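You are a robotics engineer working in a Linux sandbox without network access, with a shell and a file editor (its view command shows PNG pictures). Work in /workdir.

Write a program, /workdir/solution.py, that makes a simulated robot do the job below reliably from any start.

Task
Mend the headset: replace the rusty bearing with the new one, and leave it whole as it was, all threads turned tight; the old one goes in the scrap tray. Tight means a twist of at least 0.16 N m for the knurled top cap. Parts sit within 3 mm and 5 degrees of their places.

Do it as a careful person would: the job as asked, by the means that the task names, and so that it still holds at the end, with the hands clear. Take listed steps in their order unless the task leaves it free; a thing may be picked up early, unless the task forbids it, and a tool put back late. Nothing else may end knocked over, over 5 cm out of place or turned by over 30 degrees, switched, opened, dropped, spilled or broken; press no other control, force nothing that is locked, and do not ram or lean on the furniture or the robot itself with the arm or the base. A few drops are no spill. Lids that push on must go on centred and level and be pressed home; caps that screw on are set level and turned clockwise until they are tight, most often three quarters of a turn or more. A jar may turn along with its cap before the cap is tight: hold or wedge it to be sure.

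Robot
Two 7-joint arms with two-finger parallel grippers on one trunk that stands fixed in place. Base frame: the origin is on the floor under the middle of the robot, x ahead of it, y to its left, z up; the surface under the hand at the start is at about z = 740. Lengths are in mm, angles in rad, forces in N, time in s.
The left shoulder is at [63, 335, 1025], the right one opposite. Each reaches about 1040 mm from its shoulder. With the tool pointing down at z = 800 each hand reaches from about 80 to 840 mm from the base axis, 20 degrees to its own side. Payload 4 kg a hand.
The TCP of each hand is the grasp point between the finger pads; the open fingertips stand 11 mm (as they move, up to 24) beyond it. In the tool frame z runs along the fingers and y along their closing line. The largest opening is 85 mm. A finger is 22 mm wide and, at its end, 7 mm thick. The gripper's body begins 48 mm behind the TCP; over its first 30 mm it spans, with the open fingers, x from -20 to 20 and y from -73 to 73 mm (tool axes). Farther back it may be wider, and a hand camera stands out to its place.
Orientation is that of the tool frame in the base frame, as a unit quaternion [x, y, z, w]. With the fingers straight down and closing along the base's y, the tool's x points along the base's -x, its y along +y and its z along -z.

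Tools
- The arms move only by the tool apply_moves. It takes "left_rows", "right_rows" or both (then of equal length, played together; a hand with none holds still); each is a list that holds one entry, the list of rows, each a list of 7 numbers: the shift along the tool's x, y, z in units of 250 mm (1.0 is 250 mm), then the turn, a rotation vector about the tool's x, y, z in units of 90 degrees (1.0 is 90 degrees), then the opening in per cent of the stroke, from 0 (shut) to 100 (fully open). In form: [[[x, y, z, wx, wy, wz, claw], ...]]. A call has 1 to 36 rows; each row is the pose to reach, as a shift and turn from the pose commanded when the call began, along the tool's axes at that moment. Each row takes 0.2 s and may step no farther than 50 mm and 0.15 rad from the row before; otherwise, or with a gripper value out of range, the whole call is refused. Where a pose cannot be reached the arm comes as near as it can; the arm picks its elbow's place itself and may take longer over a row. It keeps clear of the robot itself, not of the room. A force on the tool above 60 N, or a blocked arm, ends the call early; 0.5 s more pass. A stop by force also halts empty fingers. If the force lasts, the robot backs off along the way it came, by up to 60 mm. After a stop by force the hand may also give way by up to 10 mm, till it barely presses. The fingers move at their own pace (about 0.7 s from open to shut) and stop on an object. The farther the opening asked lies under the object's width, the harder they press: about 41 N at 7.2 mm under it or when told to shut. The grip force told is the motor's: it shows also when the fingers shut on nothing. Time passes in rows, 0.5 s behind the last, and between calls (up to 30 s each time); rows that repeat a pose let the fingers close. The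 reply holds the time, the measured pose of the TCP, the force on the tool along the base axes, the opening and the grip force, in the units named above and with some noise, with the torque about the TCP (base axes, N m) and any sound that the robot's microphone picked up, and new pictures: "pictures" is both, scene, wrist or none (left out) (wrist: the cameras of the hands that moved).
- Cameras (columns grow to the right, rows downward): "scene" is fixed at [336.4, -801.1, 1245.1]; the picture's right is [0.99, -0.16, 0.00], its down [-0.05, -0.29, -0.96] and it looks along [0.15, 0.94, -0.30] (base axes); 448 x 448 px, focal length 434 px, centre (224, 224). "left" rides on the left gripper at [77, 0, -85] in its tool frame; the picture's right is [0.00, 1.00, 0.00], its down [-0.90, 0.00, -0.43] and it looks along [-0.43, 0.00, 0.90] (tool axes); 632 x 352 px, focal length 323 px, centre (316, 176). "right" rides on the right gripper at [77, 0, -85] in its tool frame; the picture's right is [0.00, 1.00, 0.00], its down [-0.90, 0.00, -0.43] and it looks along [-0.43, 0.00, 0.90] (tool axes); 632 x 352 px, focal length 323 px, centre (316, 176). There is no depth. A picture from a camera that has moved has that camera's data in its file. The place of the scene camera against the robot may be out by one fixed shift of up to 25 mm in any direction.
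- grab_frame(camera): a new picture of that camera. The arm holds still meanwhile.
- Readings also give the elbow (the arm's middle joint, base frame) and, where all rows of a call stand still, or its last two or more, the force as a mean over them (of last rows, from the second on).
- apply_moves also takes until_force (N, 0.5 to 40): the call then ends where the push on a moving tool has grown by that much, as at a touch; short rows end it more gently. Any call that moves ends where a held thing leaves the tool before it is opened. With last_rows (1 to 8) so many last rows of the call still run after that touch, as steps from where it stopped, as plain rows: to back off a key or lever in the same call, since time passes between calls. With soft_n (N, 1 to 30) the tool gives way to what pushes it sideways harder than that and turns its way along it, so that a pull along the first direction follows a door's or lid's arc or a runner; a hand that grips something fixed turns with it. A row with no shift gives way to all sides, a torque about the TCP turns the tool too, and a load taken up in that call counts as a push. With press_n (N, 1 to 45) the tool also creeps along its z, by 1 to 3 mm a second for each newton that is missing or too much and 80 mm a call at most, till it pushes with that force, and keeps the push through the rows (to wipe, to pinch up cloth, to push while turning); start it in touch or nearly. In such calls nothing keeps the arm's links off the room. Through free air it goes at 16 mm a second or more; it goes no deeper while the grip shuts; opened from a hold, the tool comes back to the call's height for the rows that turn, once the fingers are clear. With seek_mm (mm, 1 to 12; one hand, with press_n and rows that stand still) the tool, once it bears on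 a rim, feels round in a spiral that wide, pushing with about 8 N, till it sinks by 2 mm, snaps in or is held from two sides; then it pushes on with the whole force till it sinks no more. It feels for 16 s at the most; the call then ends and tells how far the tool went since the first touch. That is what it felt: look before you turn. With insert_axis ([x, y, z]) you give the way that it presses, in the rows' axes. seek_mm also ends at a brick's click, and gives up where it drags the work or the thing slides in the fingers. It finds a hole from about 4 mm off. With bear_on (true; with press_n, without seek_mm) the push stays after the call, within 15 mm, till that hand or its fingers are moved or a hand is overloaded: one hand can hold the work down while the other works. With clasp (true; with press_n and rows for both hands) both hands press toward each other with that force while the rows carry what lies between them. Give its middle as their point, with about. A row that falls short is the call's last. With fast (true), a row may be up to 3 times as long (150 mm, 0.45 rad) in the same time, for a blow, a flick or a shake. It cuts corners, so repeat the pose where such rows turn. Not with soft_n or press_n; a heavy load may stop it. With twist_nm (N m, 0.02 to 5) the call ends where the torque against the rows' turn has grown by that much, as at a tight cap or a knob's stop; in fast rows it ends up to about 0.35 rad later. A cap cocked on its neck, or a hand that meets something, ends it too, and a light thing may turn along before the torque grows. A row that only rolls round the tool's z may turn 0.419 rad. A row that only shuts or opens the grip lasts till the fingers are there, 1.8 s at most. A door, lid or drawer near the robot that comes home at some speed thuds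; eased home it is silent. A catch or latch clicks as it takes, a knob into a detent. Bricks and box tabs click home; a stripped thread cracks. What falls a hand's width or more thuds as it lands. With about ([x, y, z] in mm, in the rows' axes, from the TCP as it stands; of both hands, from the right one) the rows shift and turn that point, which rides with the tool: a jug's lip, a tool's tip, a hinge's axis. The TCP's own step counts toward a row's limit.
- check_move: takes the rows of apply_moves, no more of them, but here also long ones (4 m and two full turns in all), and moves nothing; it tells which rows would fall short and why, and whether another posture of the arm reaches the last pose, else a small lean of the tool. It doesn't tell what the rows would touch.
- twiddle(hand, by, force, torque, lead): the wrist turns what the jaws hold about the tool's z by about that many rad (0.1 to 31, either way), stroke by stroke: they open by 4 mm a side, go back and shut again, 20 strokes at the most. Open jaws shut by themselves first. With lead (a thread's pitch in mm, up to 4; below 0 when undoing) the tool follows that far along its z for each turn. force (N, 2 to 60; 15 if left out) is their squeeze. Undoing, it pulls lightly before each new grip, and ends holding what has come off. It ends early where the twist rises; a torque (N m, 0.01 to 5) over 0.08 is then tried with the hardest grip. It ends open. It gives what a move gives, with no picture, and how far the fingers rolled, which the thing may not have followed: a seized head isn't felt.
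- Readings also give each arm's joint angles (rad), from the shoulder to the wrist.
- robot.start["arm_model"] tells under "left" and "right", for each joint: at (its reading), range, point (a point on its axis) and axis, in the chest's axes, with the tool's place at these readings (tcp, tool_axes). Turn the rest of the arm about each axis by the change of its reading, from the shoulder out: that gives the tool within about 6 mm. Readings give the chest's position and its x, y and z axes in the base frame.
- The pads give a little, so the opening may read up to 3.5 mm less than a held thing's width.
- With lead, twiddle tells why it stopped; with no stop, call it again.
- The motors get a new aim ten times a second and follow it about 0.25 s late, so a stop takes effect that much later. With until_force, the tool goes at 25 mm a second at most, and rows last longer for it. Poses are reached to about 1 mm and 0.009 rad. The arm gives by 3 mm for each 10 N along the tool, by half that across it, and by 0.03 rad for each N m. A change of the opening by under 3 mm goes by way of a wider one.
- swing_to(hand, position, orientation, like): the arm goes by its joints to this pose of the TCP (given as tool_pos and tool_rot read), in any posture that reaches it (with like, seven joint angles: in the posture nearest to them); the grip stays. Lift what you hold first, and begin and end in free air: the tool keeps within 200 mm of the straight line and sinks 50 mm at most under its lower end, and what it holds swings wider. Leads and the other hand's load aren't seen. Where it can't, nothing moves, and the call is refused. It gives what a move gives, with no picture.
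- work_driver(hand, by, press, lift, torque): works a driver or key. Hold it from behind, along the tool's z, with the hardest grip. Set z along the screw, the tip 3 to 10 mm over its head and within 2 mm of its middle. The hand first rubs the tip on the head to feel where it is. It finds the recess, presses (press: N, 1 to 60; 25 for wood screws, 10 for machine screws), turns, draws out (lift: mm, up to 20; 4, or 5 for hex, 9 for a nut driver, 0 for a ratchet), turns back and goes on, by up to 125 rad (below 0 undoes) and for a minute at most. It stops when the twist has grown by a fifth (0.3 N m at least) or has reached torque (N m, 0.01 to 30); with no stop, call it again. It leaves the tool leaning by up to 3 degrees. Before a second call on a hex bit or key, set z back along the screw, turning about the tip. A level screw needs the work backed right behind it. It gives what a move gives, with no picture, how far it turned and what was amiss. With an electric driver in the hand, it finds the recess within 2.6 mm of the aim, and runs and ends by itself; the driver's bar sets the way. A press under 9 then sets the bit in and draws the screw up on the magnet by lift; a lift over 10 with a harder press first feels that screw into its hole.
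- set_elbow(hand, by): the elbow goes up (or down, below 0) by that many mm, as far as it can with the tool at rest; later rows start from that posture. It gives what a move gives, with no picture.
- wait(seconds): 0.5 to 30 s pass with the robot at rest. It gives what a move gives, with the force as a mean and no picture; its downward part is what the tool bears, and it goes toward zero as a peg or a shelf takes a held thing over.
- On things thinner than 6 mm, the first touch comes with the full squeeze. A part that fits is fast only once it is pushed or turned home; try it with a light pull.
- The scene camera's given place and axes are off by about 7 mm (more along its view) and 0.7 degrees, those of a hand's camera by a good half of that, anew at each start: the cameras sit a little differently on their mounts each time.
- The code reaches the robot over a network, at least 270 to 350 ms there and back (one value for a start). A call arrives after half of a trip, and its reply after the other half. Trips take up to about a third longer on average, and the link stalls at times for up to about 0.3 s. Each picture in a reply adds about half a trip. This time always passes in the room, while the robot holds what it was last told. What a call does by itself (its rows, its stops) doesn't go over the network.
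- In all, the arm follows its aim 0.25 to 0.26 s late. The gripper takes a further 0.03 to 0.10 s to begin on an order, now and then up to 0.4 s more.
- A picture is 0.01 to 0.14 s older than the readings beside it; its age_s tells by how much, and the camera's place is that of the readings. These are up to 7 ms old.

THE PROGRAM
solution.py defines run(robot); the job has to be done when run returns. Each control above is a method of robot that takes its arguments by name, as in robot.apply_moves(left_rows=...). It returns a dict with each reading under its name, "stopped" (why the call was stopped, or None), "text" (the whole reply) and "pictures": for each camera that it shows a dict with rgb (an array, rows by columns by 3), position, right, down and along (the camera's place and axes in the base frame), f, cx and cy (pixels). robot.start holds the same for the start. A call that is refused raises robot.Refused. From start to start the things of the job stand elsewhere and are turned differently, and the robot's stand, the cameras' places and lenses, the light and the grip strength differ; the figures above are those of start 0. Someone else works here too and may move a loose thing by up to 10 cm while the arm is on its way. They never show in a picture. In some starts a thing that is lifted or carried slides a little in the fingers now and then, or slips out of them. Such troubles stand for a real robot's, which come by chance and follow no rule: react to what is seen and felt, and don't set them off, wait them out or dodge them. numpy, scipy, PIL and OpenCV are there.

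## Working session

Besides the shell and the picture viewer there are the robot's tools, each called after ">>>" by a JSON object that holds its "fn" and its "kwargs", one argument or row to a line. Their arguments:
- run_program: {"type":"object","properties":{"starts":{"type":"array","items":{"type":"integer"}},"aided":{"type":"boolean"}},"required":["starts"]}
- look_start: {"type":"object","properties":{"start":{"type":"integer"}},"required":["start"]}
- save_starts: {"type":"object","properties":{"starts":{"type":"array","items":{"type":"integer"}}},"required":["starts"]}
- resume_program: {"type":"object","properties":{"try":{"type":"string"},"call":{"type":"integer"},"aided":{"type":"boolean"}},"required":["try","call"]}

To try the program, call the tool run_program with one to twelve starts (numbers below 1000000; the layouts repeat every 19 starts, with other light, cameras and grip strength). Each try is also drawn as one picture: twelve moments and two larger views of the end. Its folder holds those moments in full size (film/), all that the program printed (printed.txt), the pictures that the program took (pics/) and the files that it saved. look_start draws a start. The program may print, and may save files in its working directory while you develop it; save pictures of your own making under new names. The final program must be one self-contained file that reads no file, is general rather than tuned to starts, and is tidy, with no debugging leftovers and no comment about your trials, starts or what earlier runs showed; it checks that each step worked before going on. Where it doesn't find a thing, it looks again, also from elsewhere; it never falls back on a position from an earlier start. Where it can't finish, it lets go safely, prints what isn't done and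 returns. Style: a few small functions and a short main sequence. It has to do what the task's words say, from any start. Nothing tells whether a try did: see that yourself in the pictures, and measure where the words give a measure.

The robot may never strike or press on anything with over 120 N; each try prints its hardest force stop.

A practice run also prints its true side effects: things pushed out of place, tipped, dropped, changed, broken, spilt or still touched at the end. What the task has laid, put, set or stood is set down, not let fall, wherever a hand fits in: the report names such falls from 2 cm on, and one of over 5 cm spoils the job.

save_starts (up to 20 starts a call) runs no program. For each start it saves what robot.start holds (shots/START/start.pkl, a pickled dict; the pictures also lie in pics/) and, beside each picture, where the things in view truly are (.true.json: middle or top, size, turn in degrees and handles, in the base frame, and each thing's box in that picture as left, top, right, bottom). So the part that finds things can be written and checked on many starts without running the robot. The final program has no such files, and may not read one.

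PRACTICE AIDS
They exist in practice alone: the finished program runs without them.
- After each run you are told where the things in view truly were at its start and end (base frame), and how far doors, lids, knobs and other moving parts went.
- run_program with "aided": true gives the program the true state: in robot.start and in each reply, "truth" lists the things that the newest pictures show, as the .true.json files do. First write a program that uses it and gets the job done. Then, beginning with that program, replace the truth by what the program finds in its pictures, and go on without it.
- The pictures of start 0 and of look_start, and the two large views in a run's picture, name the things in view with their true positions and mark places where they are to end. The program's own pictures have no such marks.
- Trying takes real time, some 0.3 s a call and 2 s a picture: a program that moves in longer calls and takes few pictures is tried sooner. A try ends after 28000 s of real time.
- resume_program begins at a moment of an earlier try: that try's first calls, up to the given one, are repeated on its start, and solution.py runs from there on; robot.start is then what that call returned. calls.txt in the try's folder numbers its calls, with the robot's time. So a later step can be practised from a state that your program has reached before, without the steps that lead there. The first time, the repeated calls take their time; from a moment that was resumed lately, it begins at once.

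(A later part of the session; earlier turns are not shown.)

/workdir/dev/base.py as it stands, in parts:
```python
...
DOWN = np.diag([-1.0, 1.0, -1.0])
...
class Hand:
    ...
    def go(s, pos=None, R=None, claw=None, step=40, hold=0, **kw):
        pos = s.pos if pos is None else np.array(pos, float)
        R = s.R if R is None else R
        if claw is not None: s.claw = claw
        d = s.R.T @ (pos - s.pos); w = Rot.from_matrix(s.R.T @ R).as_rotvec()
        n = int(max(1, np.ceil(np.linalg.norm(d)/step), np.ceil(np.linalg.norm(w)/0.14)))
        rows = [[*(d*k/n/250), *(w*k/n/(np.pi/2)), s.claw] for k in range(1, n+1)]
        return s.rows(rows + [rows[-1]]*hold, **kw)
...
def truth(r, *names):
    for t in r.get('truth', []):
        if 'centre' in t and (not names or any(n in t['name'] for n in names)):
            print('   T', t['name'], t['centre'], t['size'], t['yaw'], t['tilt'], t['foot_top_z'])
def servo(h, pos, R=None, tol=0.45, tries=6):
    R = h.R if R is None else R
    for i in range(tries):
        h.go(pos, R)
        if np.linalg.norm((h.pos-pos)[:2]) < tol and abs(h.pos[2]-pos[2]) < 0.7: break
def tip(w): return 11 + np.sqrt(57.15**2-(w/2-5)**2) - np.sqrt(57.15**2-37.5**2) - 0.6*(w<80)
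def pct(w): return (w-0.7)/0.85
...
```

>>> {"fn": "run_program", "kwargs": {
  "starts": [0,8,3,4,5,6],
  "aided": true
}}

```text
start 0: the program ran to its end; ended at 104 s after 33 calls; force stops 0; side effects: hs bearing is still touched; picture: runs/009_start0/film.png
truly, at the start (base frame, mm): new bearing middle [416.0, -220.0, 765.0], turned -90.0 degrees; black dust cover middle [601.0, -90.0, 982.0], turned -90.0 degrees; gold steerer spacer middle [601.0, -90.0, 993.0], turned -90.0 degrees; orange steerer spacer middle [601.0, -90.0, 1003.0], turned -90.0 degrees; teal collar clamp middle [601.0, -83.0, 1019.0], turned -90.0 degrees; knurled top cap middle [601.0, -90.0, 1031.0], turned -90.0 degrees; rusty bearing middle [601.0, -90.0, 972.0], turned -90.0 degrees; scrap tray top [431.0, 250.0, 756.0], turned 90.0 degrees; purple scooter frame middle [601.0, 213.0, 890.0], turned -90.0 degrees; scrap tray middle [431.0, 250.0, 764.0], turned -90.0 degrees
truly, at the end (base frame, mm): new bearing middle [436.0, -161.0, 996.0], turned -90.0 degrees; black dust cover middle [601.0, -90.0, 982.0], turned -90.0 degrees; gold steerer spacer middle [601.0, -90.0, 993.0], turned -90.0 degrees; orange steerer spacer middle [601.0, -90.0, 1003.0], turned -90.0 degrees; teal collar clamp middle [601.0, -84.0, 1019.0], turned -90.0 degrees; knurled top cap middle [601.0, -90.0, 1031.0], turned -90.0 degrees; rusty bearing middle [601.0, -90.0, 972.0], turned -90.0 degrees; scrap tray top [431.0, 250.0, 756.0], turned 90.0 degrees; purple scooter frame middle [601.0, 213.0, 890.0], turned -90.0 degrees; headset kit board middle [516.0, 80.0, 800.0], turned -90.0 degrees; scrap tray middle [431.0, 250.0, 764.0], turned -90.0 degrees; grease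 pot middle [676.0, -455.0, 762.0], turned -100.0 degrees
lift 13.5 open 40.2 gf 40.7 [  0.4   0.3 -10.7] 2 
2 36.3 open 40.2 gf 39.9 [ 0.1  0.2 -7.9] 1 
11 103.3 open 40.2 gf 39.6 [ 0.  -0.2 -5.1] 0 
end 103.3

start 8: the program ran to its end; ended at 76 s after 29 calls; force stops 0; side effects: hs bearing is still touched; picture: runs/009_start8/film.png
truly, at the start (base frame, mm): new bearing middle [316.0, -170.0, 765.0], turned -90.0 degrees; black dust cover middle [501.0, -40.0, 982.0], turned -90.0 degrees; gold steerer spacer middle [501.0, -40.0, 993.0], turned -90.0 degrees; orange steerer spacer middle [501.0, -40.0, 1003.0], turned -90.0 degrees; teal collar clamp middle [501.0, -33.0, 1019.0], turned -90.0 degrees; knurled top cap middle [501.0, -40.0, 1031.0], turned -90.0 degrees; rusty bearing middle [501.0, -40.0, 972.0], turned -90.0 degrees; scrap tray top [331.0, 300.0, 756.0], turned 90.0 degrees; purple scooter frame middle [501.0, 263.0, 890.0], turned -90.0 degrees; headset kit board middle [416.0, 130.0, 800.0], turned -90.0 degrees; scrap tray middle [331.0, 300.0, 764.0], turned -90.0 degrees
truly, at the end (base frame, mm): new bearing middle [336.0, -110.0, 990.0], turned -90.0 degrees; black dust cover middle [501.0, -40.0, 982.0], turned -90.0 degrees; gold steerer spacer middle [501.0, -40.0, 993.0], turned -90.0 degrees; orange steerer spacer middle [501.0, -40.0, 1003.0], turned -90.0 degrees; teal collar clamp middle [501.0, -34.0, 1019.0], turned -90.0 degrees; knurled top cap middle [501.0, -40.0, 1031.0], turned -90.0 degrees; rusty bearing middle [501.0, -40.0, 972.0], turned -90.0 degrees; scrap tray top [331.0, 300.0, 756.0], turned 90.0 degrees; purple scooter frame middle [501.0, 263.0, 890.0], turned -90.0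 degrees; headset kit board middle [416.0, 130.0, 800.0], turned -90.0 degrees; scrap tray middle [331.0, 300.0, 764.0], turned -90.0 degrees; grease pot middle [576.0, -405.0, 762.0], turned -100.0 degrees
lift 8.4 open 40.1 gf 31.6 [ -0.2  -0.2 -11.2] 0 
end 75.6

start 3: the program ran to its end; ended at 103 s after 33 calls; force stops 0; side effects: hs bearing is still touched; picture: runs/009_start3/film.png
truly, at the start (base frame, mm): new bearing middle [466.0, -220.0, 765.0], turned -90.0 degrees; black dust cover middle [651.0, -89.0, 982.0], turned -90.0 degrees; gold steerer spacer middle [651.0, -89.0, 993.0], turned -90.0 degrees; orange steerer spacer middle [651.0, -89.0, 1003.0], turned -90.0 degrees; teal collar clamp middle [651.0, -83.0, 1019.0], turned -90.0 degrees; knurled top cap middle [651.0, -89.0, 1031.0], turned -90.0 degrees; rusty bearing middle [651.0, -89.0, 972.0], turned -90.0 degrees; scrap tray top [481.0, 250.0, 756.0], turned 90.0 degrees; purple scooter frame middle [651.0, 213.0, 890.0], turned -90.0 degrees
truly, at the end (base frame, mm): new bearing middle [485.0, -157.0, 991.0], turned -90.0 degrees; black dust cover middle [651.0, -89.0, 982.0], turned -90.0 degrees; gold steerer spacer middle [651.0, -89.0, 993.0], turned -90.0 degrees; orange steerer spacer middle [651.0, -89.0, 1003.0], turned -90.0 degrees; teal collar clamp middle [651.0, -83.0, 1019.0], turned -90.0 degrees; knurled top cap middle [651.0, -89.0, 1031.0], turned -90.0 degrees; rusty bearing middle [651.0, -89.0, 972.0], turned -90.0 degrees; scrap tray top [481.0, 250.0, 756.0], turned 90.0 degrees; purple scooter frame middle [651.0, 213.0, 890.0], turned -90.0 degrees; headset kit board middle [566.0, 80.0, 800.0], turned -90.0 degrees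; grease pot middle [726.0, -455.0, 762.0], turned -100.0 degrees
lift 12.9 open 40.0 gf 33.2 [  0.4  -0.4 -10.6] 1 
3 47.4 open 40.0 gf 32.7 [-0.1  0.3 -7.5] 0 
end 103.1

start 4: the program ran to its end; ended at 95 s after 29 calls; force stops 0; side effects: hs bearing is still touched; picture: runs/009_start4/film.png
truly, at the start (base frame, mm): new bearing middle [416.0, -170.0, 765.0], turned -90.0 degrees; black dust cover middle [601.0, -40.0, 982.0], turned -90.0 degrees; gold steerer spacer middle [601.0, -40.0, 993.0], turned -90.0 degrees; orange steerer spacer middle [601.0, -40.0, 1003.0], turned -90.0 degrees; teal collar clamp middle [601.0, -33.0, 1019.0], turned -90.0 degrees; knurled top cap middle [601.0, -40.0, 1031.0], turned -90.0 degrees; rusty bearing middle [601.0, -40.0, 972.0], turned -90.0 degrees; scrap tray top [431.0, 300.0, 756.0], turned 90.0 degrees; purple scooter frame middle [601.0, 263.0, 890.0], turned -90.0 degrees
truly, at the end (base frame, mm): new bearing middle [437.0, -110.0, 989.0], turned -90.0 degrees; black dust cover middle [601.0, -40.0, 982.0], turned -90.0 degrees; gold steerer spacer middle [601.0, -40.0, 993.0], turned -90.0 degrees; orange steerer spacer middle [601.0, -40.0, 1003.0], turned -90.0 degrees; teal collar clamp middle [601.0, -34.0, 1019.0], turned -90.0 degrees; knurled top cap middle [601.0, -40.0, 1031.0], turned -90.0 degrees; rusty bearing middle [601.0, -40.0, 972.0], turned -90.0 degrees; scrap tray top [431.0, 300.0, 756.0], turned 90.0 degrees; purple scooter frame middle [601.0, 263.0, 890.0], turned -90.0 degrees; headset kit board middle [516.0, 130.0, 800.0], turned -90.0 degrees; grease pot middle [676.0, -405.0, 762.0], turned -100.0 degrees
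lift 8.7 open 40.0 gf 35.1 [  0.3   0.1 -11.1] 0 
end 94.6

start 5: the program ran to its end; ended at 99 s after 33 calls; force stops 0; side effects: hs bearing is still touched; picture: runs/009_start5/film.png
truly, at the start (base frame, mm): new bearing middle [466.0, -270.0, 765.0], turned -90.0 degrees; black dust cover middle [651.0, -139.0, 982.0], turned -90.0 degrees; gold steerer spacer middle [651.0, -139.0, 993.0], turned -90.0 degrees; orange steerer spacer middle [651.0, -139.0, 1003.0], turned -90.0 degrees; teal collar clamp middle [651.0, -133.0, 1019.0], turned -90.0 degrees; knurled top cap middle [651.0, -139.0, 1031.0], turned -90.0 degrees; rusty bearing middle [651.0, -139.0, 972.0], turned -90.0 degrees; scrap tray top [481.0, 200.0, 756.0], turned 90.0 degrees; scrap tray middle [481.0, 200.0, 764.0], turned -90.0 degrees; purple scooter frame middle [651.0, 163.0, 890.0], turned -90.0 degrees
truly, at the end (base frame, mm): new bearing middle [487.0, -210.0, 996.0], turned -90.0 degrees; black dust cover middle [651.0, -139.0, 982.0], turned -90.0 degrees; gold steerer spacer middle [651.0, -139.0, 993.0], turned -90.0 degrees; orange steerer spacer middle [651.0, -139.0, 1003.0], turned -90.0 degrees; teal collar clamp middle [651.0, -133.0, 1019.0], turned -90.0 degrees; knurled top cap middle [651.0, -139.0, 1031.0], turned -90.0 degrees; rusty bearing middle [651.0, -139.0, 972.0], turned -90.0 degrees; scrap tray top [481.0, 200.0, 756.0], turned 90.0 degrees; purple scooter frame middle [651.0, 163.0, 890.0], turned -90.0 degrees; headset kit board middle [566.0, 30.0, 800.0], turned -90.0 degrees; scrap tray middle [481.0, 200.0, 764.0], turned -90.0 degrees; grease pot middle [726.0, -505.0, 762.0], turned -100.0 degrees
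lift 13.5 open 40.3 gf 27.9 [  0.2  -0.1 -10.2] 0 
4 56.7 open 40.3 gf 27.9 [ 0.6  0.1 -8. ] 0 
10 93.2 open 40.3 gf 27.5 [ 1.3  0.5 -3.7] 0 
end 98.9

start 6: the program ran to its end; ended at 101 s after 30 calls; force stops 0; side effects: hs bearing is still touched; picture: runs/009_start6/film.png
truly, at the start (base frame, mm): new bearing middle [316.0, -170.0, 765.0], turned -90.0 degrees; black dust cover middle [501.0, -40.0, 982.0], turned -90.0 degrees; gold steerer spacer middle [501.0, -40.0, 993.0], turned -90.0 degrees; orange steerer spacer middle [501.0, -40.0, 1003.0], turned -90.0 degrees; teal collar clamp middle [501.0, -33.0, 1019.0], turned -90.0 degrees; knurled top cap middle [501.0, -40.0, 1031.0], turned -90.0 degrees; rusty bearing middle [501.0, -40.0, 972.0], turned -90.0 degrees; scrap tray top [331.0, 300.0, 756.0], turned 90.0 degrees; purple scooter frame middle [501.0, 263.0, 890.0], turned -90.0 degrees; scrap tray middle [331.0, 300.0, 764.0], turned -90.0 degrees; headset kit board middle [416.0, 130.0, 800.0], turned -90.0 degrees
truly, at the end (base frame, mm): new bearing middle [336.0, -109.0, 988.0], turned -90.0 degrees; black dust cover middle [501.0, -40.0, 982.0], turned -90.0 degrees; gold steerer spacer middle [501.0, -40.0, 993.0], turned -90.0 degrees; orange steerer spacer middle [501.0, -40.0, 1003.0], turned -90.0 degrees; teal collar clamp middle [501.0, -34.0, 1019.0], turned -90.0 degrees; knurled top cap middle [501.0, -40.0, 1031.0], turned -90.0 degrees; rusty bearing middle [501.0, -40.0, 972.0], turned -90.0 degrees; scrap tray top [331.0, 300.0, 756.0], turned 90.0 degrees; purple scooter frame middle [501.0, 263.0, 890.0], turned -90.0 degrees; headset kit board middle [416.0, 130.0, 800.0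], turned -90.0 degrees; scrap tray middle [331.0, 300.0, 764.0], turned -90.0 degrees; grease pot middle [576.0, -405.0, 762.0], turned -100.0 degrees
lift 9.8 open 40.1 gf 33.8 [ -0.5   0.1 -10.8] 1 
end 100.7
```

```bash
cd /workdir; cat dev/base.py > solution.py; cat >> solution.py <<'E'
def find(r,name):
    for t in r.get('truth',[]):
        if t['name']==name and 'centre' in t: return t
def run(robot):
    h = Hand(robot, 'right')
    B = np.array(find(robot.start,'new bearing')['centre'])
    h.go([B[0],B[1],840],DOWN,claw=pct(56))
    servo(h,[B[0],B[1],760+tip(40)],DOWN)
    h.go(claw=0, hold=2); h.go(h.pos+[0,0,40],step=8)
    h.go([B[0]+20,B[1]+200,800]); h.go(h.pos-[0,0,40],step=2,until_force=3); h.go(claw=pct(60),hold=2); h.go(h.pos+[0,0,50])
    last=[None]
    def rel(tag):
        t=find(h.r,'new bearing'); d=None if t is None else np.round(t['centre']-h.pos,1)
        if last[0] is None or d is None or np.abs(d-last[0]).max()>1.6 or h.opening<38:
            print(tag, h.r['t'], 'open',h.opening, 'gf',h.r['right_gripper_force'], d, t and t['tilt'], (h.r['stopped'] or '')[:60]); last[0]=d
    while h.r['t']<420:
        h.go([B[0]+20,B[1]+200,1000],claw=pct(50),pictures='both'); t=find(h.r,'new bearing')
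        if t is None or t['tilt'] not in (0,180) or t['centre'][2]>757: print('odd',t); return
        P=t['centre']
        h.go([P[0],P[1],790]); servo(h,[P[0],P[1],752.1+tip(40)],DOWN); h.go(claw=0,hold=2); z=h.pos[2]; last[0]=None
        h.go(h.pos+[0,0,20],step=8,pictures='wrist'); rel('lift z=%.1f F=%.1f'%(z,h.force[2]))
        for i in range(10):
            for k,p in enumerate(([B[0]+20,B[1]+330,900],[B[0]+20,B[1]+100,1080],[B[0]+20,B[1]+100,830])):
                h.go(p,step=30,pictures='wrist' if k==2 else 'none')
                if h.opening<38: break
            if h.opening<38:
                print('LOST',h.r['t'],h.pos); h.go([h.pos[0],h.pos[1],1000],pictures='both'); truth(h.r,'new'); break
            rel(i)
        else:
            h.go([B[0]+20,B[1]+200,800]); h.go(h.pos-[0,0,40],step=2,until_force=3); h.go(claw=pct(60),hold=2); h.go(h.pos+[0,0,50])
    print('end',h.r['t'])
E
```

```text
(no output)
```

>>> {"fn": "run_program", "kwargs": {
  "starts": [0,3,5],
  "aided": true
}}

```text
start 0: the program ran to its end; ended at 422 s after 292 calls; force stops 0; side effects: none; picture: runs/010_start0/film.png
truly, at the start (base frame, mm): new bearing middle [416.0, -220.0, 765.0], turned -90.0 degrees; black dust cover middle [601.0, -90.0, 982.0], turned -90.0 degrees; gold steerer spacer middle [601.0, -90.0, 993.0], turned -90.0 degrees; orange steerer spacer middle [601.0, -90.0, 1003.0], turned -90.0 degrees; teal collar clamp middle [601.0, -83.0, 1019.0], turned -90.0 degrees; knurled top cap middle [601.0, -90.0, 1031.0], turned -90.0 degrees; rusty bearing middle [601.0, -90.0, 972.0], turned -90.0 degrees; scrap tray top [431.0, 250.0, 756.0], turned 90.0 degrees; purple scooter frame middle [601.0, 213.0, 890.0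], turned -90.0 degrees; scrap tray middle [431.0, 250.0, 764.0], turned -90.0 degrees
truly, at the end (base frame, mm): new bearing middle [392.0, 59.0, 755.0], turned -90.0 degrees; black dust cover middle [601.0, -90.0, 982.0], turned -90.0 degrees; gold steerer spacer middle [601.0, -90.0, 993.0], turned -90.0 degrees; orange steerer spacer middle [601.0, -90.0, 1003.0], turned -90.0 degrees; teal collar clamp middle [601.0, -84.0, 1019.0], turned -90.0 degrees; knurled top cap middle [601.0, -90.0, 1031.0], turned -90.0 degrees; rusty bearing middle [601.0, -90.0, 972.0], turned -90.0 degrees; scrap tray top [431.0, 250.0, 756.0], turned 90.0 degrees; purple scooter frame middle [601.0, 213.0, 890.0], turned -90.0 degrees; headset kit board middle [516.0, 80.0, 800.0], turned -90.0 degrees; scrap tray middle [431.0, 250.0, 764.0], turned -90.0 degrees
66.4 F=-0.6 201.1 open 0.0 gf 32.4 [ -27.5  -30.5 -131. ] 0 
LOST 202.4 [435.8 109.1 899.5]
   T new bearing [392.0, 59.0, 755.0] [40.0, 40.0, 7.0] -90.0 0 [752.0, 759.0]
lift z=866.1 F=-0.1 217.5 open 0.2 gf 32.1 [ -27.8  -29.8 -130.4] 0 
LOST 219.0 [435.9 110.3 899.4]
   T new bearing [392.0, 59.0, 755.0] [40.0, 40.0, 7.0] -90.0 0 [752.0, 759.0]
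lift z=864.5 F=0.0 234.0 open 0.0 gf 33.0 [ -27.3  -32.1 -128.8] 0 
LOST 235.3 [436.  109.4 900.6]
   T new bearing [392.0, 59.0, 755.0] [40.0, 40.0, 7.0] -90.0 0 [752.0, 759.0]
lift z=864.5 F=-0.3 250.5 open 0.0 gf 26.9 [ -26.   -31.3 -114.9] 0 
LOST 252.8 [436.1 109.3 901.5]
   T new bearing [392.0, 59.0, 755.0] [40.0, 40.0, 7.0] -90.0 0 [752.0, 759.0]
lift z=866.1 F=-0.7 268.4 open 0.1 gf 29.7 [ -27.4  -31.  -130.3] 0 
LOST 269.8 [435.2 110.  899.5]
   T new bearing [392.0, 59.0, 755.0] [40.0, 40.0, 7.0] -90.0 0 [752.0, 759.0]
lift z=866.1 F=0.0 284.3 open 0.2 gf 26.6 [ -27.   -31.5 -132.1] 0 
LOST 285.6 [435.4 109.9 898.6]
   T new bearing [392.0, 59.0, 755.0] [40.0, 40.0, 7.0] -90.0 0 [752.0, 759.0]
lift z=865.9 F=-0.5 301.2 open 0.1 gf 33.2 [ -26.9  -31.  -130.4] 0 
LOST 302.7 [436.  109.6 899.1]
   T new bearing [392.0, 59.0, 755.0] [40.0, 40.0, 7.0] -90.0 0 [752.0, 759.0]
lift z=866.2 F=0.2 317.7 open 0.2 gf 32.7 [ -26.9  -30.3 -132. ] 0 
LOST 319.1 [435.4 110.6 899.1]
   T new bearing [392.0, 59.0, 755.0] [40.0, 40.0, 7.0] -90.0 0 [752.0, 759.0]
lift z=866.4 F=0.0 334.1 open 0.1 gf 31.6 [ -26.9  -30.4 -130.6] 0 
LOST 335.7 [435.3 109.7 899.6]
   T new bearing [392.0, 59.0, 755.0] [40.0, 40.0, 7.0] -90.0 0 [752.0, 759.0]
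lift z=864.9 F=0.8 351.2 open 0.1 gf 33.1 [ -27.6  -30.4 -129.3] 0 
LOST 353.5 [435.9 108.9 900.9]
   T new bearing [392.0, 59.0, 755.0] [40.0, 40.0, 7.0] -90.0 0 [752.0, 759.0]
lift z=865.5 F=-0.2 369.6 open 0.1 gf 32.7 [ -27.   -28.7 -130.4] 0 
LOST 371.3 [435.4 109.7 899.3]
   T new bearing [392.0, 59.0, 755.0] [40.0, 40.0, 7.0] -90.0 0 [752.0, 759.0]
lift z=864.9 F=0.6 386.1 open 0.2 gf 25.7 [ -27.1  -30.8 -130.5] 0 
LOST 387.6 [436.2 110.4 898.9]
   T new bearing [392.0, 59.0, 755.0] [40.0, 40.0, 7.0] -90.0 0 [752.0, 759.0]
lift z=863.2 F=0.2 402.4 open 0.1 gf 33.0 [ -27.3  -29.9 -128.9] 0 
LOST 404.1 [436.  110.2 900.5]
   T new bearing [392.0, 59.0, 755.0] [40.0, 40.0, 7.0] -90.0 0 [752.0, 759.0]
lift z=864.5 F=0.8 419.3 open 0.0 gf 29.6 [ -27.   -31.5 -130.8] 0 
LOST 420.8 [435.6 109.4 898.3]
   T new bearing [392.0, 59.0, 755.0] [40.0, 40.0, 7.0] -90.0 0 [752.0, 759.0]
end 421.8

start 3: the program ran to its end; ended at 432 s after 191 calls; force stops 0; side effects: none; picture: runs/010_start3/film.png
truly, at the start (base frame, mm): new bearing middle [466.0, -220.0, 765.0], turned -90.0 degrees; black dust cover middle [651.0, -89.0, 982.0], turned -90.0 degrees; gold steerer spacer middle [651.0, -89.0, 993.0], turned -90.0 degrees; orange steerer spacer middle [651.0, -89.0, 1003.0], turned -90.0 degrees; teal collar clamp middle [651.0, -83.0, 1019.0], turned -90.0 degrees; knurled top cap middle [651.0, -89.0, 1031.0], turned -90.0 degrees; rusty bearing middle [651.0, -89.0, 972.0], turned -90.0 degrees; scrap tray top [481.0, 250.0, 756.0], turned 90.0 degrees; purple scooter frame middle [651.0, 213.0, 890.0], turned -90.0 degrees
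truly, at the end (base frame, mm): new bearing middle [486.0, 32.0, 755.0], turned -90.0 degrees; black dust cover middle [651.0, -89.0, 982.0], turned -90.0 degrees; gold steerer spacer middle [651.0, -89.0, 993.0], turned -90.0 degrees; orange steerer spacer middle [651.0, -89.0, 1003.0], turned -90.0 degrees; teal collar clamp middle [651.0, -83.0, 1019.0], turned -90.0 degrees; knurled top cap middle [651.0, -89.0, 1031.0], turned -90.0 degrees; rusty bearing middle [651.0, -89.0, 972.0], turned -90.0 degrees; scrap tray top [481.0, 250.0, 756.0], turned 90.0 degrees; purple scooter frame middle [651.0, 213.0, 890.0], turned -90.0 degrees; headset kit board middle [566.0, 80.0, 800.0], turned -90.0 degrees; scrap tray middle [481.0, 250.0, 764.0], turned -90.0 degrees
lift z=774.8 F=-0.9 29.9 open 40.1 gf 33.0 [  0.    0.2 -19.4] 0 
LOST 32.4 [486.1 100.9 894.5]
   T new bearing [486.0, 7.0, 755.0] [40.0, 40.0, 7.0] -90.0 0 [752.0, 759.0]
lift z=774.8 F=-0.1 46.6 open 40.0 gf 33.6 [ -0.4   0.  -19.2] 0 
LOST 73.5 [484.   62.7 882.2]
   T new bearing [486.0, -48.0, 755.0] [40.0, 40.0, 7.0] -90.0 0 [752.0, 759.0]
lift z=774.6 F=0.6 88.7 open 40.0 gf 33.7 [  1.1   0.1 -18.8] 1 
lift z=774.5 F=0.0 190.6 open 40.0 gf 33.6 [ -0.3   0.  -19.3] 0 
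LOST 229.8 [ 486.5 -116.3 1075.8]
   T new bearing [483.0, -25.0, 755.0] [40.0, 40.0, 7.0] -90.0 0 [752.0, 759.0]
lift z=774.8 F=-1.0 243.9 open 39.9 gf 33.9 [ -0.2   0.4 -19. ] 0 
LOST 282.8 [ 484.3 -121.  1082.6]
   T new bearing [485.0, -97.0, 755.0] [40.0, 40.0, 7.0] -90.0 0 [752.0, 759.0]
lift z=774.6 F=0.0 293.6 open 40.2 gf 33.2 [  0.4   0.5 -18.7] 0 
lift z=774.5 F=-1.1 399.0 open 40.4 gf 33.6 [ -0.2  -0.1 -19.1] 0 
LOST 430.6 [ 486.8  -61.2 1034.7]
   T new bearing [486.0, 32.0, 755.0] [40.0, 40.0, 7.0] -90.0 0 [752.0, 759.0]
end 431.8

start 5: the program ran to its end; ended at 474 s after 214 calls; force stops 0; side effects: none; picture: runs/010_start5/film.png
truly, at the start (base frame, mm): new bearing middle [466.0, -270.0, 765.0], turned -90.0 degrees; black dust cover middle [651.0, -139.0, 982.0], turned -90.0 degrees; gold steerer spacer middle [651.0, -139.0, 993.0], turned -90.0 degrees; orange steerer spacer middle [651.0, -139.0, 1003.0], turned -90.0 degrees; teal collar clamp middle [651.0, -133.0, 1019.0], turned -90.0 degrees; knurled top cap middle [651.0, -139.0, 1031.0], turned -90.0 degrees; rusty bearing middle [651.0, -139.0, 972.0], turned -90.0 degrees; scrap tray top [481.0, 200.0, 756.0], turned 90.0 degrees; scrap tray middle [481.0, 200.0, 764.0], turned -90.0 degrees; purple scooter frame middle [651.0, 163.0, 890.0], turned -90.0 degrees
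truly, at the end (base frame, mm): new bearing middle [485.0, -70.0, 755.0], turned 90.0 degrees; black dust cover middle [651.0, -139.0, 982.0], turned -90.0 degrees; gold steerer spacer middle [651.0, -139.0, 993.0], turned -90.0 degrees; orange steerer spacer middle [651.0, -139.0, 1003.0], turned -90.0 degrees; teal collar clamp middle [651.0, -133.0, 1019.0], turned -90.0 degrees; knurled top cap middle [651.0, -139.0, 1031.0], turned -90.0 degrees; rusty bearing middle [651.0, -139.0, 972.0], turned -90.0 degrees; scrap tray top [481.0, 200.0, 756.0], turned 90.0 degrees; headset kit board middle [566.0, 30.0, 800.0], turned -90.0 degrees; purple scooter frame middle [651.0, 163.0, 890.0], turned -90.0 degrees; scrap tray middle [481.0, 200.0, 764.0], turned -90.0 degrees
lift z=774.5 F=0.3 34.4 open 39.9 gf 27.7 [ -0.3   0.1 -19.4] 0 
0 42.5 open 39.9 gf 27.4 [ -0.1   0.5 -21.2] 0 
LOST 60.2 [ 485.7 -169.2  829.7]
   T new bearing [488.0, -169.0, 755.0] [40.0, 40.0, 7.0] -90.0 0 [752.0, 759.0]
lift z=774.7 F=0.2 76.6 open 40.1 gf 28.0 [ -0.8  -0.2 -19.3] 0 
LOST 107.7 [ 487.  -169.7 1080.3]
   T new bearing [488.0, -133.0, 755.0] [40.0, 40.0, 7.0] -90.0 0 [752.0, 759.0]
lift z=774.8 F=-1.1 122.1 open 39.8 gf 27.7 [  0.2  -0.2 -18.4] 0 
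LOST 124.7 [485.3  60.1 899. ]
   T new bearing [485.0, -4.0, 755.0] [40.0, 40.0, 7.0] -90.0 0 [752.0, 759.0]
lift z=774.4 F=0.0 140.8 open 39.6 gf 27.7 [  0.   -0.2 -19. ] 0 
LOST 164.9 [ 487.  -169.1  953.6]
   T new bearing [486.0, -204.0, 755.0] [40.0, 40.0, 7.0] 93.0 180 [752.0, 759.0]
lift z=774.8 F=0.3 176.2 open 40.6 gf 27.1 [  0.2   0.4 -18.9] 180 
LOST 180.4 [487.5  53.8 904.2]
   T new bearing [486.0, 67.0, 755.0] [40.0, 40.0, 7.0] 91.0 180 [752.0, 759.0]
lift z=775.2 F=0.7 197.2 open 40.4 gf 27.4 [ -0.4   0.4 -19.8] 180 
LOST 244.6 [487.1 -52.7 989. ]
   T new bearing [485.0, 48.0, 755.0] [40.0, 40.0, 7.0] 90.0 180 [752.0, 759.0]
lift z=774.6 F=0.6 256.9 open 39.9 gf 28.2 [  0.7   0.2 -18.6] 180 
LOST 261.8 [ 486.8 -171.1 1082.1]
   T new bearing [485.0, -177.0, 755.0] [40.0, 40.0, 7.0] 91.0 180 [752.0, 759.0]
lift z=774.6 F=0.4 274.0 open 40.4 gf 28.1 [  0.5  -0.3 -18.6] 180 
lift z=774.8 F=-0.7 380.1 open 40.3 gf 27.7 [  0.1  -0.1 -19.4] 180 
end 473.3
```

```bash
cd /workdir; cat > dev/motion.py <<'E'
import numpy as np, cv2
from scipy.spatial.transform import Rotation as Rot

def down(yaw=0.0):
    return Rot.from_euler('z', yaw, degrees=True) * Rot.from_quat([0, 1, 0, 0])
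def reach(w):
    return np.sqrt(57.15**2 - (w/2 - 5)**2) - 32.8

class Hand:
    def __init__(s, robot, side):
        s.robot, s.side = robot, side
        s.read(robot.start); s.gap = 85.0
        s.aim, s.aim_rot = s.pos, s.rot
    def read(s, r):
        s.r = r
        s.pos = np.array(r[s.side+'_tool_pos'], float)
        s.rot = Rot.from_quat(r[s.side+'_tool_rot'])
        s.force = np.array(r[s.side+'_ft_force'], float)
        s.opening = r[s.side+'_opening']
        s.stopped = r['stopped']
    def resync(s, r):
        s.read(r); s.aim, s.aim_rot = s.pos, s.rot
    def move(s, *points, rot=None, gap=None, step=45, hold=0, **kw):
        rot = s.aim_rot if rot is None else rot
        s.gap = s.gap if gap is None else gap
        path = [s.aim]
        for p in points or [s.aim]:
            n = max(1, int(np.ceil(np.linalg.norm(p - path[-1]) / step)))
            path += list(np.linspace(path[-1], p, n + 1)[1:])
        turn = (s.aim_rot.inv() * rot).as_rotvec()
        need = int(np.ceil(np.linalg.norm(turn) / 0.14))
        path = path[1:] + [path[-1]] * max(0, need - len(path) + 1)
        rows = [[*s.aim_rot.inv().apply(p - s.aim) / 250, *(turn * (k + 1) / len(path) / (np.pi / 2)), s.gap / 0.85] for k, p in enumerate(path)]
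        rows += [rows[-1]] * hold
        kw.setdefault('pictures', 'none')
        s.read(s.robot.apply_moves(**{s.side+'_rows': [np.array(rows).tolist()]}, **kw))
        goal = path[-1]
        s.err = s.pos - goal
        if s.stopped or np.linalg.norm(s.err) > 5:
            s.aim, s.aim_rot = s.pos, s.rot
            return False
        s.aim = goal + 0.4 * s.err
        s.aim_rot = rot * Rot.from_rotvec(0.3 * (rot.inv() * s.rot).as_rotvec())
        return True
    def settle(s, p, rot=None, tol=0.5, tries=4):
        for i in range(tries):
            s.move(np.array(p, float), rot=rot)
            if np.linalg.norm(s.err) < tol: break
    def grip(s, gap):
        s.move(gap=gap, hold=2)
    def show(s, tag=''):
        print(tag, 't', s.r['t'], s.pos, np.round((s.rot*down().inv()).as_rotvec(degrees=True),1), 'F', s.force, 'op', s.opening, (s.stopped or '')[:70], [l for l in extra(s.r) if not l.startswith(('stopped','right joints','left joints'))] or '')
def extra(r):
    return [l for l in r['text'].split('\n') if not l.startswith(('left_','chest','right_','t:'))]
def find(r,name):
    for t in r.get('truth',[]):
        if name in t['name'] and 'centre' in t: return t
def V(*a): return np.array(a, float)
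E
cat dev/motion.py > solution.py; cat >> solution.py <<'E'
def run(robot):
    h = Hand(robot, 'right'); l = Hand(robot, 'left')
    l.move(V(250,520,1250))
    B = np.array(find(robot.start,'new bearing')['centre']); X,Y = B[0]+185.2, B[1]+130.3
    def snap(name):
        r=robot.grab_frame(camera='right'); t=find(r,name); return t
    def test(name,w,T):
        last=None; t0=h.r['t']
        while h.r['t']<t0+T:
            h.move(V(X-130,Y+200,830),V(X-130,Y,830),V(X-130,Y+200,830),V(X-130,Y,830),step=30,pictures='wrist')
            t=find(h.r,name); d=np.round(t['centre']-h.pos,1) if t else None
            if last is None or d is None or np.abs(d-last).max()>1.6 or h.opening<w-3:
                print(name, round(h.r['t']-t0), h.opening, d, t and t['tilt']); last=d
            if h.opening<w-3: print('LOST'); return False
        return True
    def take(w,zt,yaw=0):
        h.move(V(*h.aim[:2],max(h.aim[2],830)),V(X-130,Y,830),V(X-130,Y,1080),rot=down(yaw),gap=w+14) if h.aim[2]<1000 else None
        h.move(V(X,Y,1085),rot=down(yaw),gap=w+14); h.settle([X,Y,1075],down(yaw)); h.settle([X,Y,zt+reach(w)],down(yaw)); h.grip(0)
    def off():
        h.move(V(X,Y,1075),step=15); h.move(V(X-130,Y,1075),V(X-130,Y,830))
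    def park(p,w,z=800):
        h.move(V(*p,830),V(*p,z)); h.settle([*p,z]); h.move(V(*p,z-36),step=2,until_force=3); h.show('park'); h.grip(w+14); h.move(h.aim+[0,0,50],pictures='wrist')
    take(36,1031)
    for i in range(6):
        h.resync(robot.twiddle(hand='right', by=-31, lead=-1.0, force=30)); h.show('tw')
        if h.opening<40: break
    h.gap=0; h.move(h.aim+[0,0,25],step=8); h.move(V(X-130,Y,1090),rot=down(0)); h.move(V(X-130,Y,830))
    if test('cap',36,150): park([X-105,Y-130],36,808)
    take(38,1009,-90); off(); park([X-20,Y-160],38)
    take(35,998.5); off()
    if test('orange',35,150): park([X-100,Y-215],35)
    take(35,988.5); off(); park([X-180,Y-215],35)
    take(44,972); off()
    if test('dust',44,150): park([X-180,Y-215],44,805)
    print(snap('dust'))
E
```

```text
(no output)
```

>>> {"fn": "run_program", "kwargs": {
  "starts": [0,3,5],
  "aided": true
}}

```text
start 0: the program ran to its end; ended at 568 s after 123 calls; force stops 0; side effects: none; picture: runs/011_start0/film.png
truly, at the start (base frame, mm): new bearing middle [416.0, -220.0, 765.0], turned -90.0 degrees; black dust cover middle [601.0, -90.0, 982.0], turned -90.0 degrees; gold steerer spacer middle [601.0, -90.0, 993.0], turned -90.0 degrees; orange steerer spacer middle [601.0, -90.0, 1003.0], turned -90.0 degrees; teal collar clamp middle [601.0, -83.0, 1019.0], turned -90.0 degrees; knurled top cap middle [601.0, -90.0, 1031.0], turned -90.0 degrees; rusty bearing middle [601.0, -90.0, 972.0], turned -90.0 degrees; scrap tray top [431.0, 250.0, 756.0], turned 90.0 degrees; purple scooter frame middle [601.0, 213.0, 890.0], turned -90.0 degrees; scrap tray middle [431.0, 250.0, 764.0], turned -90.0 degrees
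truly, at the end (base frame, mm): new bearing middle [416.0, -220.0, 765.0], turned -90.0 degrees; blue compression ring middle [601.0, -90.0, 978.0], turned -90.0 degrees; black dust cover middle [421.0, -305.0, 763.0], turned -90.0 degrees; gold steerer spacer middle [421.0, -304.0, 757.0], turned -89.0 degrees; teal collar clamp middle [581.0, -245.0, 763.0], turned -90.0 degrees; rusty bearing middle [601.0, -90.0, 972.0], turned -90.0 degrees; scrap tray top [431.0, 250.0, 756.0], turned 90.0 degrees; grease pot middle [676.0, -455.0, 762.0], turned -100.0 degrees; threadlock dropper middle [776.0, -460.0, 779.0], turned 90.0 degrees; headset kit board middle [516.0, 80.0, 800.0], turned -90.0 degrees
tw t 79.3 [ 601.6  -89.6 1055.9] [ 0.1  0.3 10.1] F [-0.5  0.5  0.1] op 53.7  ['fingers rolled: -9.617', 'strokes: 5']
tw t 151.1 [ 601.4  -89.3 1058.4] [-0.7  0.   9.8] F [-1.   0.1 -0.1] op 53.7  ['fingers rolled: -12.566', 'strokes: 5']
tw t 170.8 [ 600.1  -89.6 1064.5] [-0.6  0.   9.6] F [ 0.1  0.5 -0.2] op 36.2 it has come off its thread and is still held ['fingers rolled: -3.142', 'strokes: 2']
cap 7 36.2 [ -0.3   0.  -24.5] 0
cap 98 0.0 [ -4.5  39.8 -66.6] 34
LOST
park t 302.4 [ 580.9 -250.6  776.2] [  0.1  -0.1 -90. ] F [ 1.  -0.8 -0.4] op 37.7 stopped in row 15 (right hand): the force on the tool changed by as mu 
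orange 6 34.7 [ -1.1  -0.3 -18.7] 0
orange 23 0.0 [  -2.4 -124.7  -72.1] 0
LOST
park t 375.1 [ 421.  -304.4  775.3] [-0.3  0.   0. ] F [-0.1 -0.6  0.5] op 34.7 stopped in row 15 (right hand): the force on the tool changed by as mu 
dust 6 44.0 [ 0.1  0.2 -2.5] 0
dust 61 44.0 [ 0.  -0.2  3. ] 0
dust 108 43.6 [-0.6  0.   9. ] 0
park t 563.6 [ 421.5 -305.1  774. ] [ 0.  -0.1  0. ] F [-0.4 -1.1 -0.4] op 43.7 stopped in row 18 (right hand): the force on the tool changed by as mu 
{'name': 'black dust cover', 'centre': [421.0, -305.0, 763.0], 'size': [44.0, 44.0, 11.0], 'yaw': -90.0, 'tilt': 0, 'foot_top_z': [758.0, 769.0]}

start 3: the program ran to its end; ended at 758 s after 164 calls; force stops 0; side effects: none; picture: runs/011_start3/film.png
truly, at the start (base frame, mm): new bearing middle [466.0, -220.0, 765.0], turned -90.0 degrees; black dust cover middle [651.0, -89.0, 982.0], turned -90.0 degrees; gold steerer spacer middle [651.0, -89.0, 993.0], turned -90.0 degrees; orange steerer spacer middle [651.0, -89.0, 1003.0], turned -90.0 degrees; teal collar clamp middle [651.0, -83.0, 1019.0], turned -90.0 degrees; knurled top cap middle [651.0, -89.0, 1031.0], turned -90.0 degrees; rusty bearing middle [651.0, -89.0, 972.0], turned -90.0 degrees; scrap tray top [481.0, 250.0, 756.0], turned 90.0 degrees; purple scooter frame middle [651.0, 213.0, 890.0], turned -90.0 degrees
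truly, at the end (base frame, mm): new bearing middle [466.0, -220.0, 765.0], turned -90.0 degrees; blue compression ring middle [651.0, -90.0, 978.0], turned -90.0 degrees; black dust cover middle [471.0, -305.0, 763.0], turned -90.0 degrees; gold steerer spacer middle [470.0, -304.0, 757.0], turned -90.0 degrees; orange steerer spacer middle [551.0, -305.0, 757.0], turned -90.0 degrees; teal collar clamp middle [631.0, -242.0, 763.0], turned -90.0 degrees; knurled top cap middle [521.0, -37.0, 763.0], turned -78.0 degrees; rusty bearing middle [651.0, -89.0, 972.0], turned -90.0 degrees; scrap tray top [481.0, 250.0, 756.0], turned 90.0 degrees; grease pot middle [726.0, -455.0, 762.0], turned -100.0 degrees; threadlock dropper middle [826.0, -460.0, 779.0], turned 90.0 degrees; headset kit board middle [566.0, 80.0, 800.0], turned -90.0 degrees
tw t 78.4 [ 650.1  -88.2 1056.5] [-0.3  0.2  0.5] F [-0.4  0.4 -0.8] op 53.8  ['fingers rolled: -9.442', 'strokes: 5']
tw t 149.6 [ 651.5  -89.8 1059.5] [ 0.7 -0.1  0.3] F [-0.2 -0.1 -0.6] op 53.8  ['fingers rolled: -12.566', 'strokes: 5']
tw t 169.4 [ 651.1  -89.9 1065.4] [0.9 0.  0.3] F [-1.2 -0.1  0.1] op 36.3 it has come off its thread and is still held ['fingers rolled: -3.142', 'strokes: 2']
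cap 6 36.3 [  0.4  -0.5 -25.5] 0
cap 139 0.0 [ -0.1 -14.8 -66.6] 34
LOST
park t 345.9 [ 631.1 -247.8  776.5] [  0.1   0.3 -90.1] F [-0.1  0.2  0.8] op 37.8 stopped in row 14 (right hand): the force on the tool changed by as mu 
orange 6 34.5 [ -0.7  -0.3 -17.6] 0
orange 13 34.5 [ -1.1  -0.1 -13. ] 0
orange 26 34.4 [-0.9 -0.1 -8.6] 0
orange 80 34.4 [-0.8  0.3 -4.7] 0
orange 107 34.4 [-1.2  0.4 -2. ] 0
orange 146 34.4 [-1.2 -0.2  0.6] 0
park t 532.0 [ 552.3 -304.6  775.2] [ 0.   0.  -0.1] F [0.1 0.2 0.7] op 34.4 stopped in row 15 (right hand): the force on the tool changed by as mu 
park t 565.6 [ 469.6 -303.7  776.2] [0.  0.2 0. ] F [-0.7  0.2  0.6] op 34.9 stopped in row 14 (right hand): the force on the tool changed by as mu 
dust 6 44.4 [ -0.9  -0.2 -10.8] 0
dust 27 44.4 [-0.8 -0.5 -8. ] 0
dust 86 44.1 [-0.8  0.   1.2] 0
dust 99 44.1 [-1.4 -0.2  8. ] 0
park t 754.6 [ 472.6 -304.7  774.3] [-0.1  0.   0.1] F [ 0.2 -0.4  0. ] op 44.1 stopped in row 18 (right hand): the force on the tool changed by as mu 
{'name': 'black dust cover', 'centre': [471.0, -305.0, 763.0], 'size': [44.0, 44.0, 11.0], 'yaw': -90.0, 'tilt': 0, 'foot_top_z': [758.0, 769.0]}

start 5: the program ran to its end; ended at 671 s after 145 calls; force stops 0; side effects: none; picture: runs/011_start5/film.png
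truly, at the start (base frame, mm): new bearing middle [466.0, -270.0, 765.0], turned -90.0 degrees; black dust cover middle [651.0, -139.0, 982.0], turned -90.0 degrees; gold steerer spacer middle [651.0, -139.0, 993.0], turned -90.0 degrees; orange steerer spacer middle [651.0, -139.0, 1003.0], turned -90.0 degrees; teal collar clamp middle [651.0, -133.0, 1019.0], turned -90.0 degrees; knurled top cap middle [651.0, -139.0, 1031.0], turned -90.0 degrees; rusty bearing middle [651.0, -139.0, 972.0], turned -90.0 degrees; scrap tray top [481.0, 200.0, 756.0], turned 90.0 degrees; scrap tray middle [481.0, 200.0, 764.0], turned -90.0 degrees; purple scooter frame middle [651.0, 163.0, 890.0], turned -90.0 degrees
truly, at the end (base frame, mm): new bearing middle [466.0, -270.0, 765.0], turned -90.0 degrees; black dust cover middle [469.0, -354.0, 763.0], turned -91.0 degrees; gold steerer spacer middle [471.0, -355.0, 757.0], turned -90.0 degrees; orange steerer spacer middle [551.0, -356.0, 757.0], turned -90.0 degrees; teal collar clamp middle [631.0, -295.0, 763.0], turned -90.0 degrees; knurled top cap middle [523.0, -72.0, 763.0], turned -81.0 degrees; scrap tray top [481.0, 200.0, 756.0], turned 90.0 degrees; grease pot middle [726.0, -505.0, 762.0], turned -100.0 degrees; threadlock dropper middle [826.0, -510.0, 779.0], turned 90.0 degrees; headset kit board middle [566.0, 30.0, 800.0], turned -90.0 degrees
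tw t 76.4 [ 650.7 -139.2 1056.4] [-0.5 -0.2  0.7] F [-1.  -0.2  0. ] op 53.4  ['fingers rolled: -9.442', 'strokes: 5']
tw t 149.7 [ 650.9 -139.6 1060.1] [ 0.9 -0.5  0.9] F [ 0.9 -0.4 -0.5] op 53.4  ['fingers rolled: -12.566', 'strokes: 5']
tw t 169.3 [ 651.4 -139.6 1065.7] [ 0.7 -0.3  0.6] F [ 0.5  0.6 -0.8] op 36.1 it has come off its thread and is still held ['fingers rolled: -3.142', 'strokes: 2']
cap 6 35.4 [  0.8  -0.5 -25.6] 0
cap 53 0.0 [  1.7  69.4 -66.9] 0
LOST
park t 258.4 [ 630.5 -300.7  778.1] [  0.   0. -90.] F [ 0.2 -0.7  1. ] op 37.8 stopped in row 12 (right hand): the force on the tool changed by as mu 
orange 6 34.6 [ -0.2   0.3 -16. ] 0
orange 13 34.6 [  1.4  -0.2 -20.5] 0
orange 20 34.6 [  0.2   0.4 -18.2] 0
orange 33 34.6 [  0.5  -0.2 -15.4] 0
orange 40 34.2 [  0.5   0.4 -12. ] 0
orange 47 34.2 [ 0.6  0.2 -9.7] 0
orange 80 34.2 [ 0.3  0.3 -7.4] 0
orange 107 34.2 [ 0.6 -0.5 -5.5] 0
park t 444.4 [ 550.5 -355.6  775.2] [ 0.  -0.2  0. ] F [-0.1  0.7 -0.5] op 34.2 stopped in row 16 (right hand): the force on the tool changed by as mu 
park t 477.0 [ 471.4 -355.4  775. ] [0.1 0.  0. ] F [0.7 0.5 0.8] op 34.9 stopped in row 15 (right hand): the force on the tool changed by as mu 
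dust 6 44.2 [ -0.6  -0.1 -11.8] 1
dust 47 44.2 [-3.3 -0.1 -7.6] 1
dust 53 44.0 [-3.  -0.3 -4. ] 0
dust 93 44.0 [-3.7 -0.1 -1.2] 0
dust 101 44.0 [-2.9 -0.5  4.5] 0
dust 121 44.0 [-3.7  0.4  6.6] 0
park t 667.2 [ 471.8 -353.6  774. ] [0.  0.3 0.1] F [1.  0.5 0.8] op 44.0 stopped in row 18 (right hand): the force on the tool changed by as mu 
{'name': 'black dust cover', 'centre': [469.0, -354.0, 763.0], 'size': [44.0, 44.0, 11.0], 'yaw': -91.0, 'tilt': 0, 'foot_top_z': [758.0, 769.0]}
```

```bash
cd /workdir; cat dev/motion.py > solution.py; cat >> solution.py <<'E'
import pickle
def run(robot):
    h = Hand(robot, 'right'); l = Hand(robot, 'left')
    l.move(V(250,520,1250))
    B = np.array(find(robot.start,'new bearing')['centre']); X,Y = B[0]+185.2, B[1]+130.3
    H = V(B[0]+80,B[1],765)
    log=[]
    def snap(tag,name=None):
        r=robot.grab_frame(camera='right'); h.read(r)
        log.append(dict(tag=tag,pic=r['pictures']['right'],pos=h.pos,rot=h.rot.as_quat(),opening=h.opening,truth=r['truth']))
        return find(r,name) if name else None
    def up(z=1065,**k):
        if h.aim[2]<1000: h.move(V(*h.aim[:2],max(h.aim[2],830)),V(X-130,Y,830),V(X-130,Y,z),**k)
    def take(name,w,zt,yaw=0):
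        up(rot=down(yaw),gap=w+14)
        h.move(V(X,Y,1072),rot=down(yaw),gap=w+14); h.settle([X,Y,1070],down(yaw)); snap('stack '+name); h.settle([X,Y,zt+reach(w)],down(yaw)); h.grip(0)
    def off():
        h.move(V(X,Y,1062),step=15); h.move(V(X-130,Y,1062),V(X-130,Y,830))
    def park(name,p,w,z=800):
        h.move(V(*p,830),V(*p,z)); h.settle([*p,z]); snap('hand '+name); h.move(V(*p,z-36),step=2,until_force=3); h.grip(w+14); h.move(h.aim+[0,0,45]); snap('parked '+name)
    def fetch(name,p,w,zt,yaw=0):
        if h.aim[2]>1000: h.move(V(X-130,Y,1065),V(X-130,Y,850),rot=down(0))
        h.move(V(*p,850),rot=down(yaw),gap=w+14); t=snap('far '+name,name); c=V(*t['centre'])
        if name=='clamp': c[1]-=6.2
        h.settle([c[0],c[1],t['foot_top_z'][1]+42],down(yaw)); snap('mat '+name)
        h.settle([c[0],c[1],zt+reach(w)],down(yaw),tol=0.4); h.grip(0); snap('grip '+name); h.move(h.aim+[0,0,20],step=10)
        return h.aim
    def fit(name,w,zt,yaw=0,hover=1058):
        up(hover+4); h.move(V(X,Y,hover+4)); h.settle([X,Y,hover],down(yaw)); t=snap('over '+name,name)
        z=zt+reach(w)-3
        ok=h.move(V(X,Y,hover-14),step=2,until_force=4); h.show('start '+name)
        if ok: h.move(V(X,Y,z),step=4,until_force=12); h.show('seat')
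        snap('seat '+name); h.grip(w+14); h.move(V(X,Y,1070),step=20); print(snap('on '+name,name))
    try:
        h.move(V(450,Y,1190)); snap('survey')
        h.move(V(X-130,Y,1100)); h.move(V(X-130,Y,900))
        for d,yaw in [((0,0,50),0),((45,0,150),0),((-50,-60,110),0),((10,50,70),0),((0,0,50),-90),((-40,-30,130),-90),((0,0,50),-180),((-30,-40,130),-180)]:
            h.move(H+d,rot=down(yaw),hold=1); snap('cal')
        h.move(H+[0,0,60],rot=down(0),gap=14); h.move(H+[0,0,32]); h.move(H+[0,0,15],step=1.5,until_force=3); h.show('touch'); h.move(h.aim-[0,0,1.5],hold=2); h.show('press'); h.move(H+[0,0,70],gap=85)
        up(1075)
        for yaw in (0,-90,-180):
            h.move(V(X,Y,1075),rot=down(yaw),hold=1); snap('captop')
        take('cap',36,1031)
        for by in (-9.4,-9.4,-9.4,-9.4):
            h.resync(robot.twiddle(hand='right', by=by, lead=-1.0, force=30)); h.show('tw')
            if h.opening<40: break
            h.gap=h.opening; h.settle([X,Y,1031+reach(36)],down(0))
        h.gap=0; snap('off cap'); h.move(V(X,Y,1072),step=8); h.move(V(X-130,Y,1072),rot=down(0)); h.move(V(X-130,Y,830))
        park('cap',H[:2],36,808)
        S=dict(clamp=[X-20,Y-160],orange=[X-100,Y-215],gold=[X-180,Y-215],dust=[X-180,Y-215],blue=[X-200,Y+60],rusty=[X-170,Y+340])
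        for name,w,zt,yaw in [('clamp',38,1006,-90),('orange',35,998.5,0),('gold',35,988.5,0),('dust',44,972,0),('blue',35,976.5,0),('rusty',40,971.5,0)]:
            take(name,w,zt,yaw); off(); park(name,S[name],w,803)
        h.move(V(X-130,Y+100,1000),gap=85); snap('overview'); h.move(V(X-130,Y-130,1000)); snap('overview'); h.move(V(X-130,Y,900))
        S['new']=B[:2]; S['cap']=H[:2]
        for name,w,zg,zt,yaw,hv in [('new',40,757,970.5,0,1058),('blue',35,752.1,976,0,1057),('dust',44,753,971,0,1055),('gold',35,752.1,988,0,1057),('orange',35,752.1,998,0,1057),('clamp',38,752.1,1008,-90,1057)]:
            fetch(name,S[name],w,zg,yaw); fit(name,w,zt,yaw,hv)
        fetch('cap',S['cap'],36,763); up(1070); h.move(V(X,Y,1070)); h.settle([X,Y,1066],down(0)); snap('over cap')
        h.move(V(X,Y,1046),step=1.5,until_force=4); h.show('capdown'); print(snap('seat cap','cap'))
    finally:
        pickle.dump(log,open('log.pkl','wb'))
E
```

```text
(no output)
```

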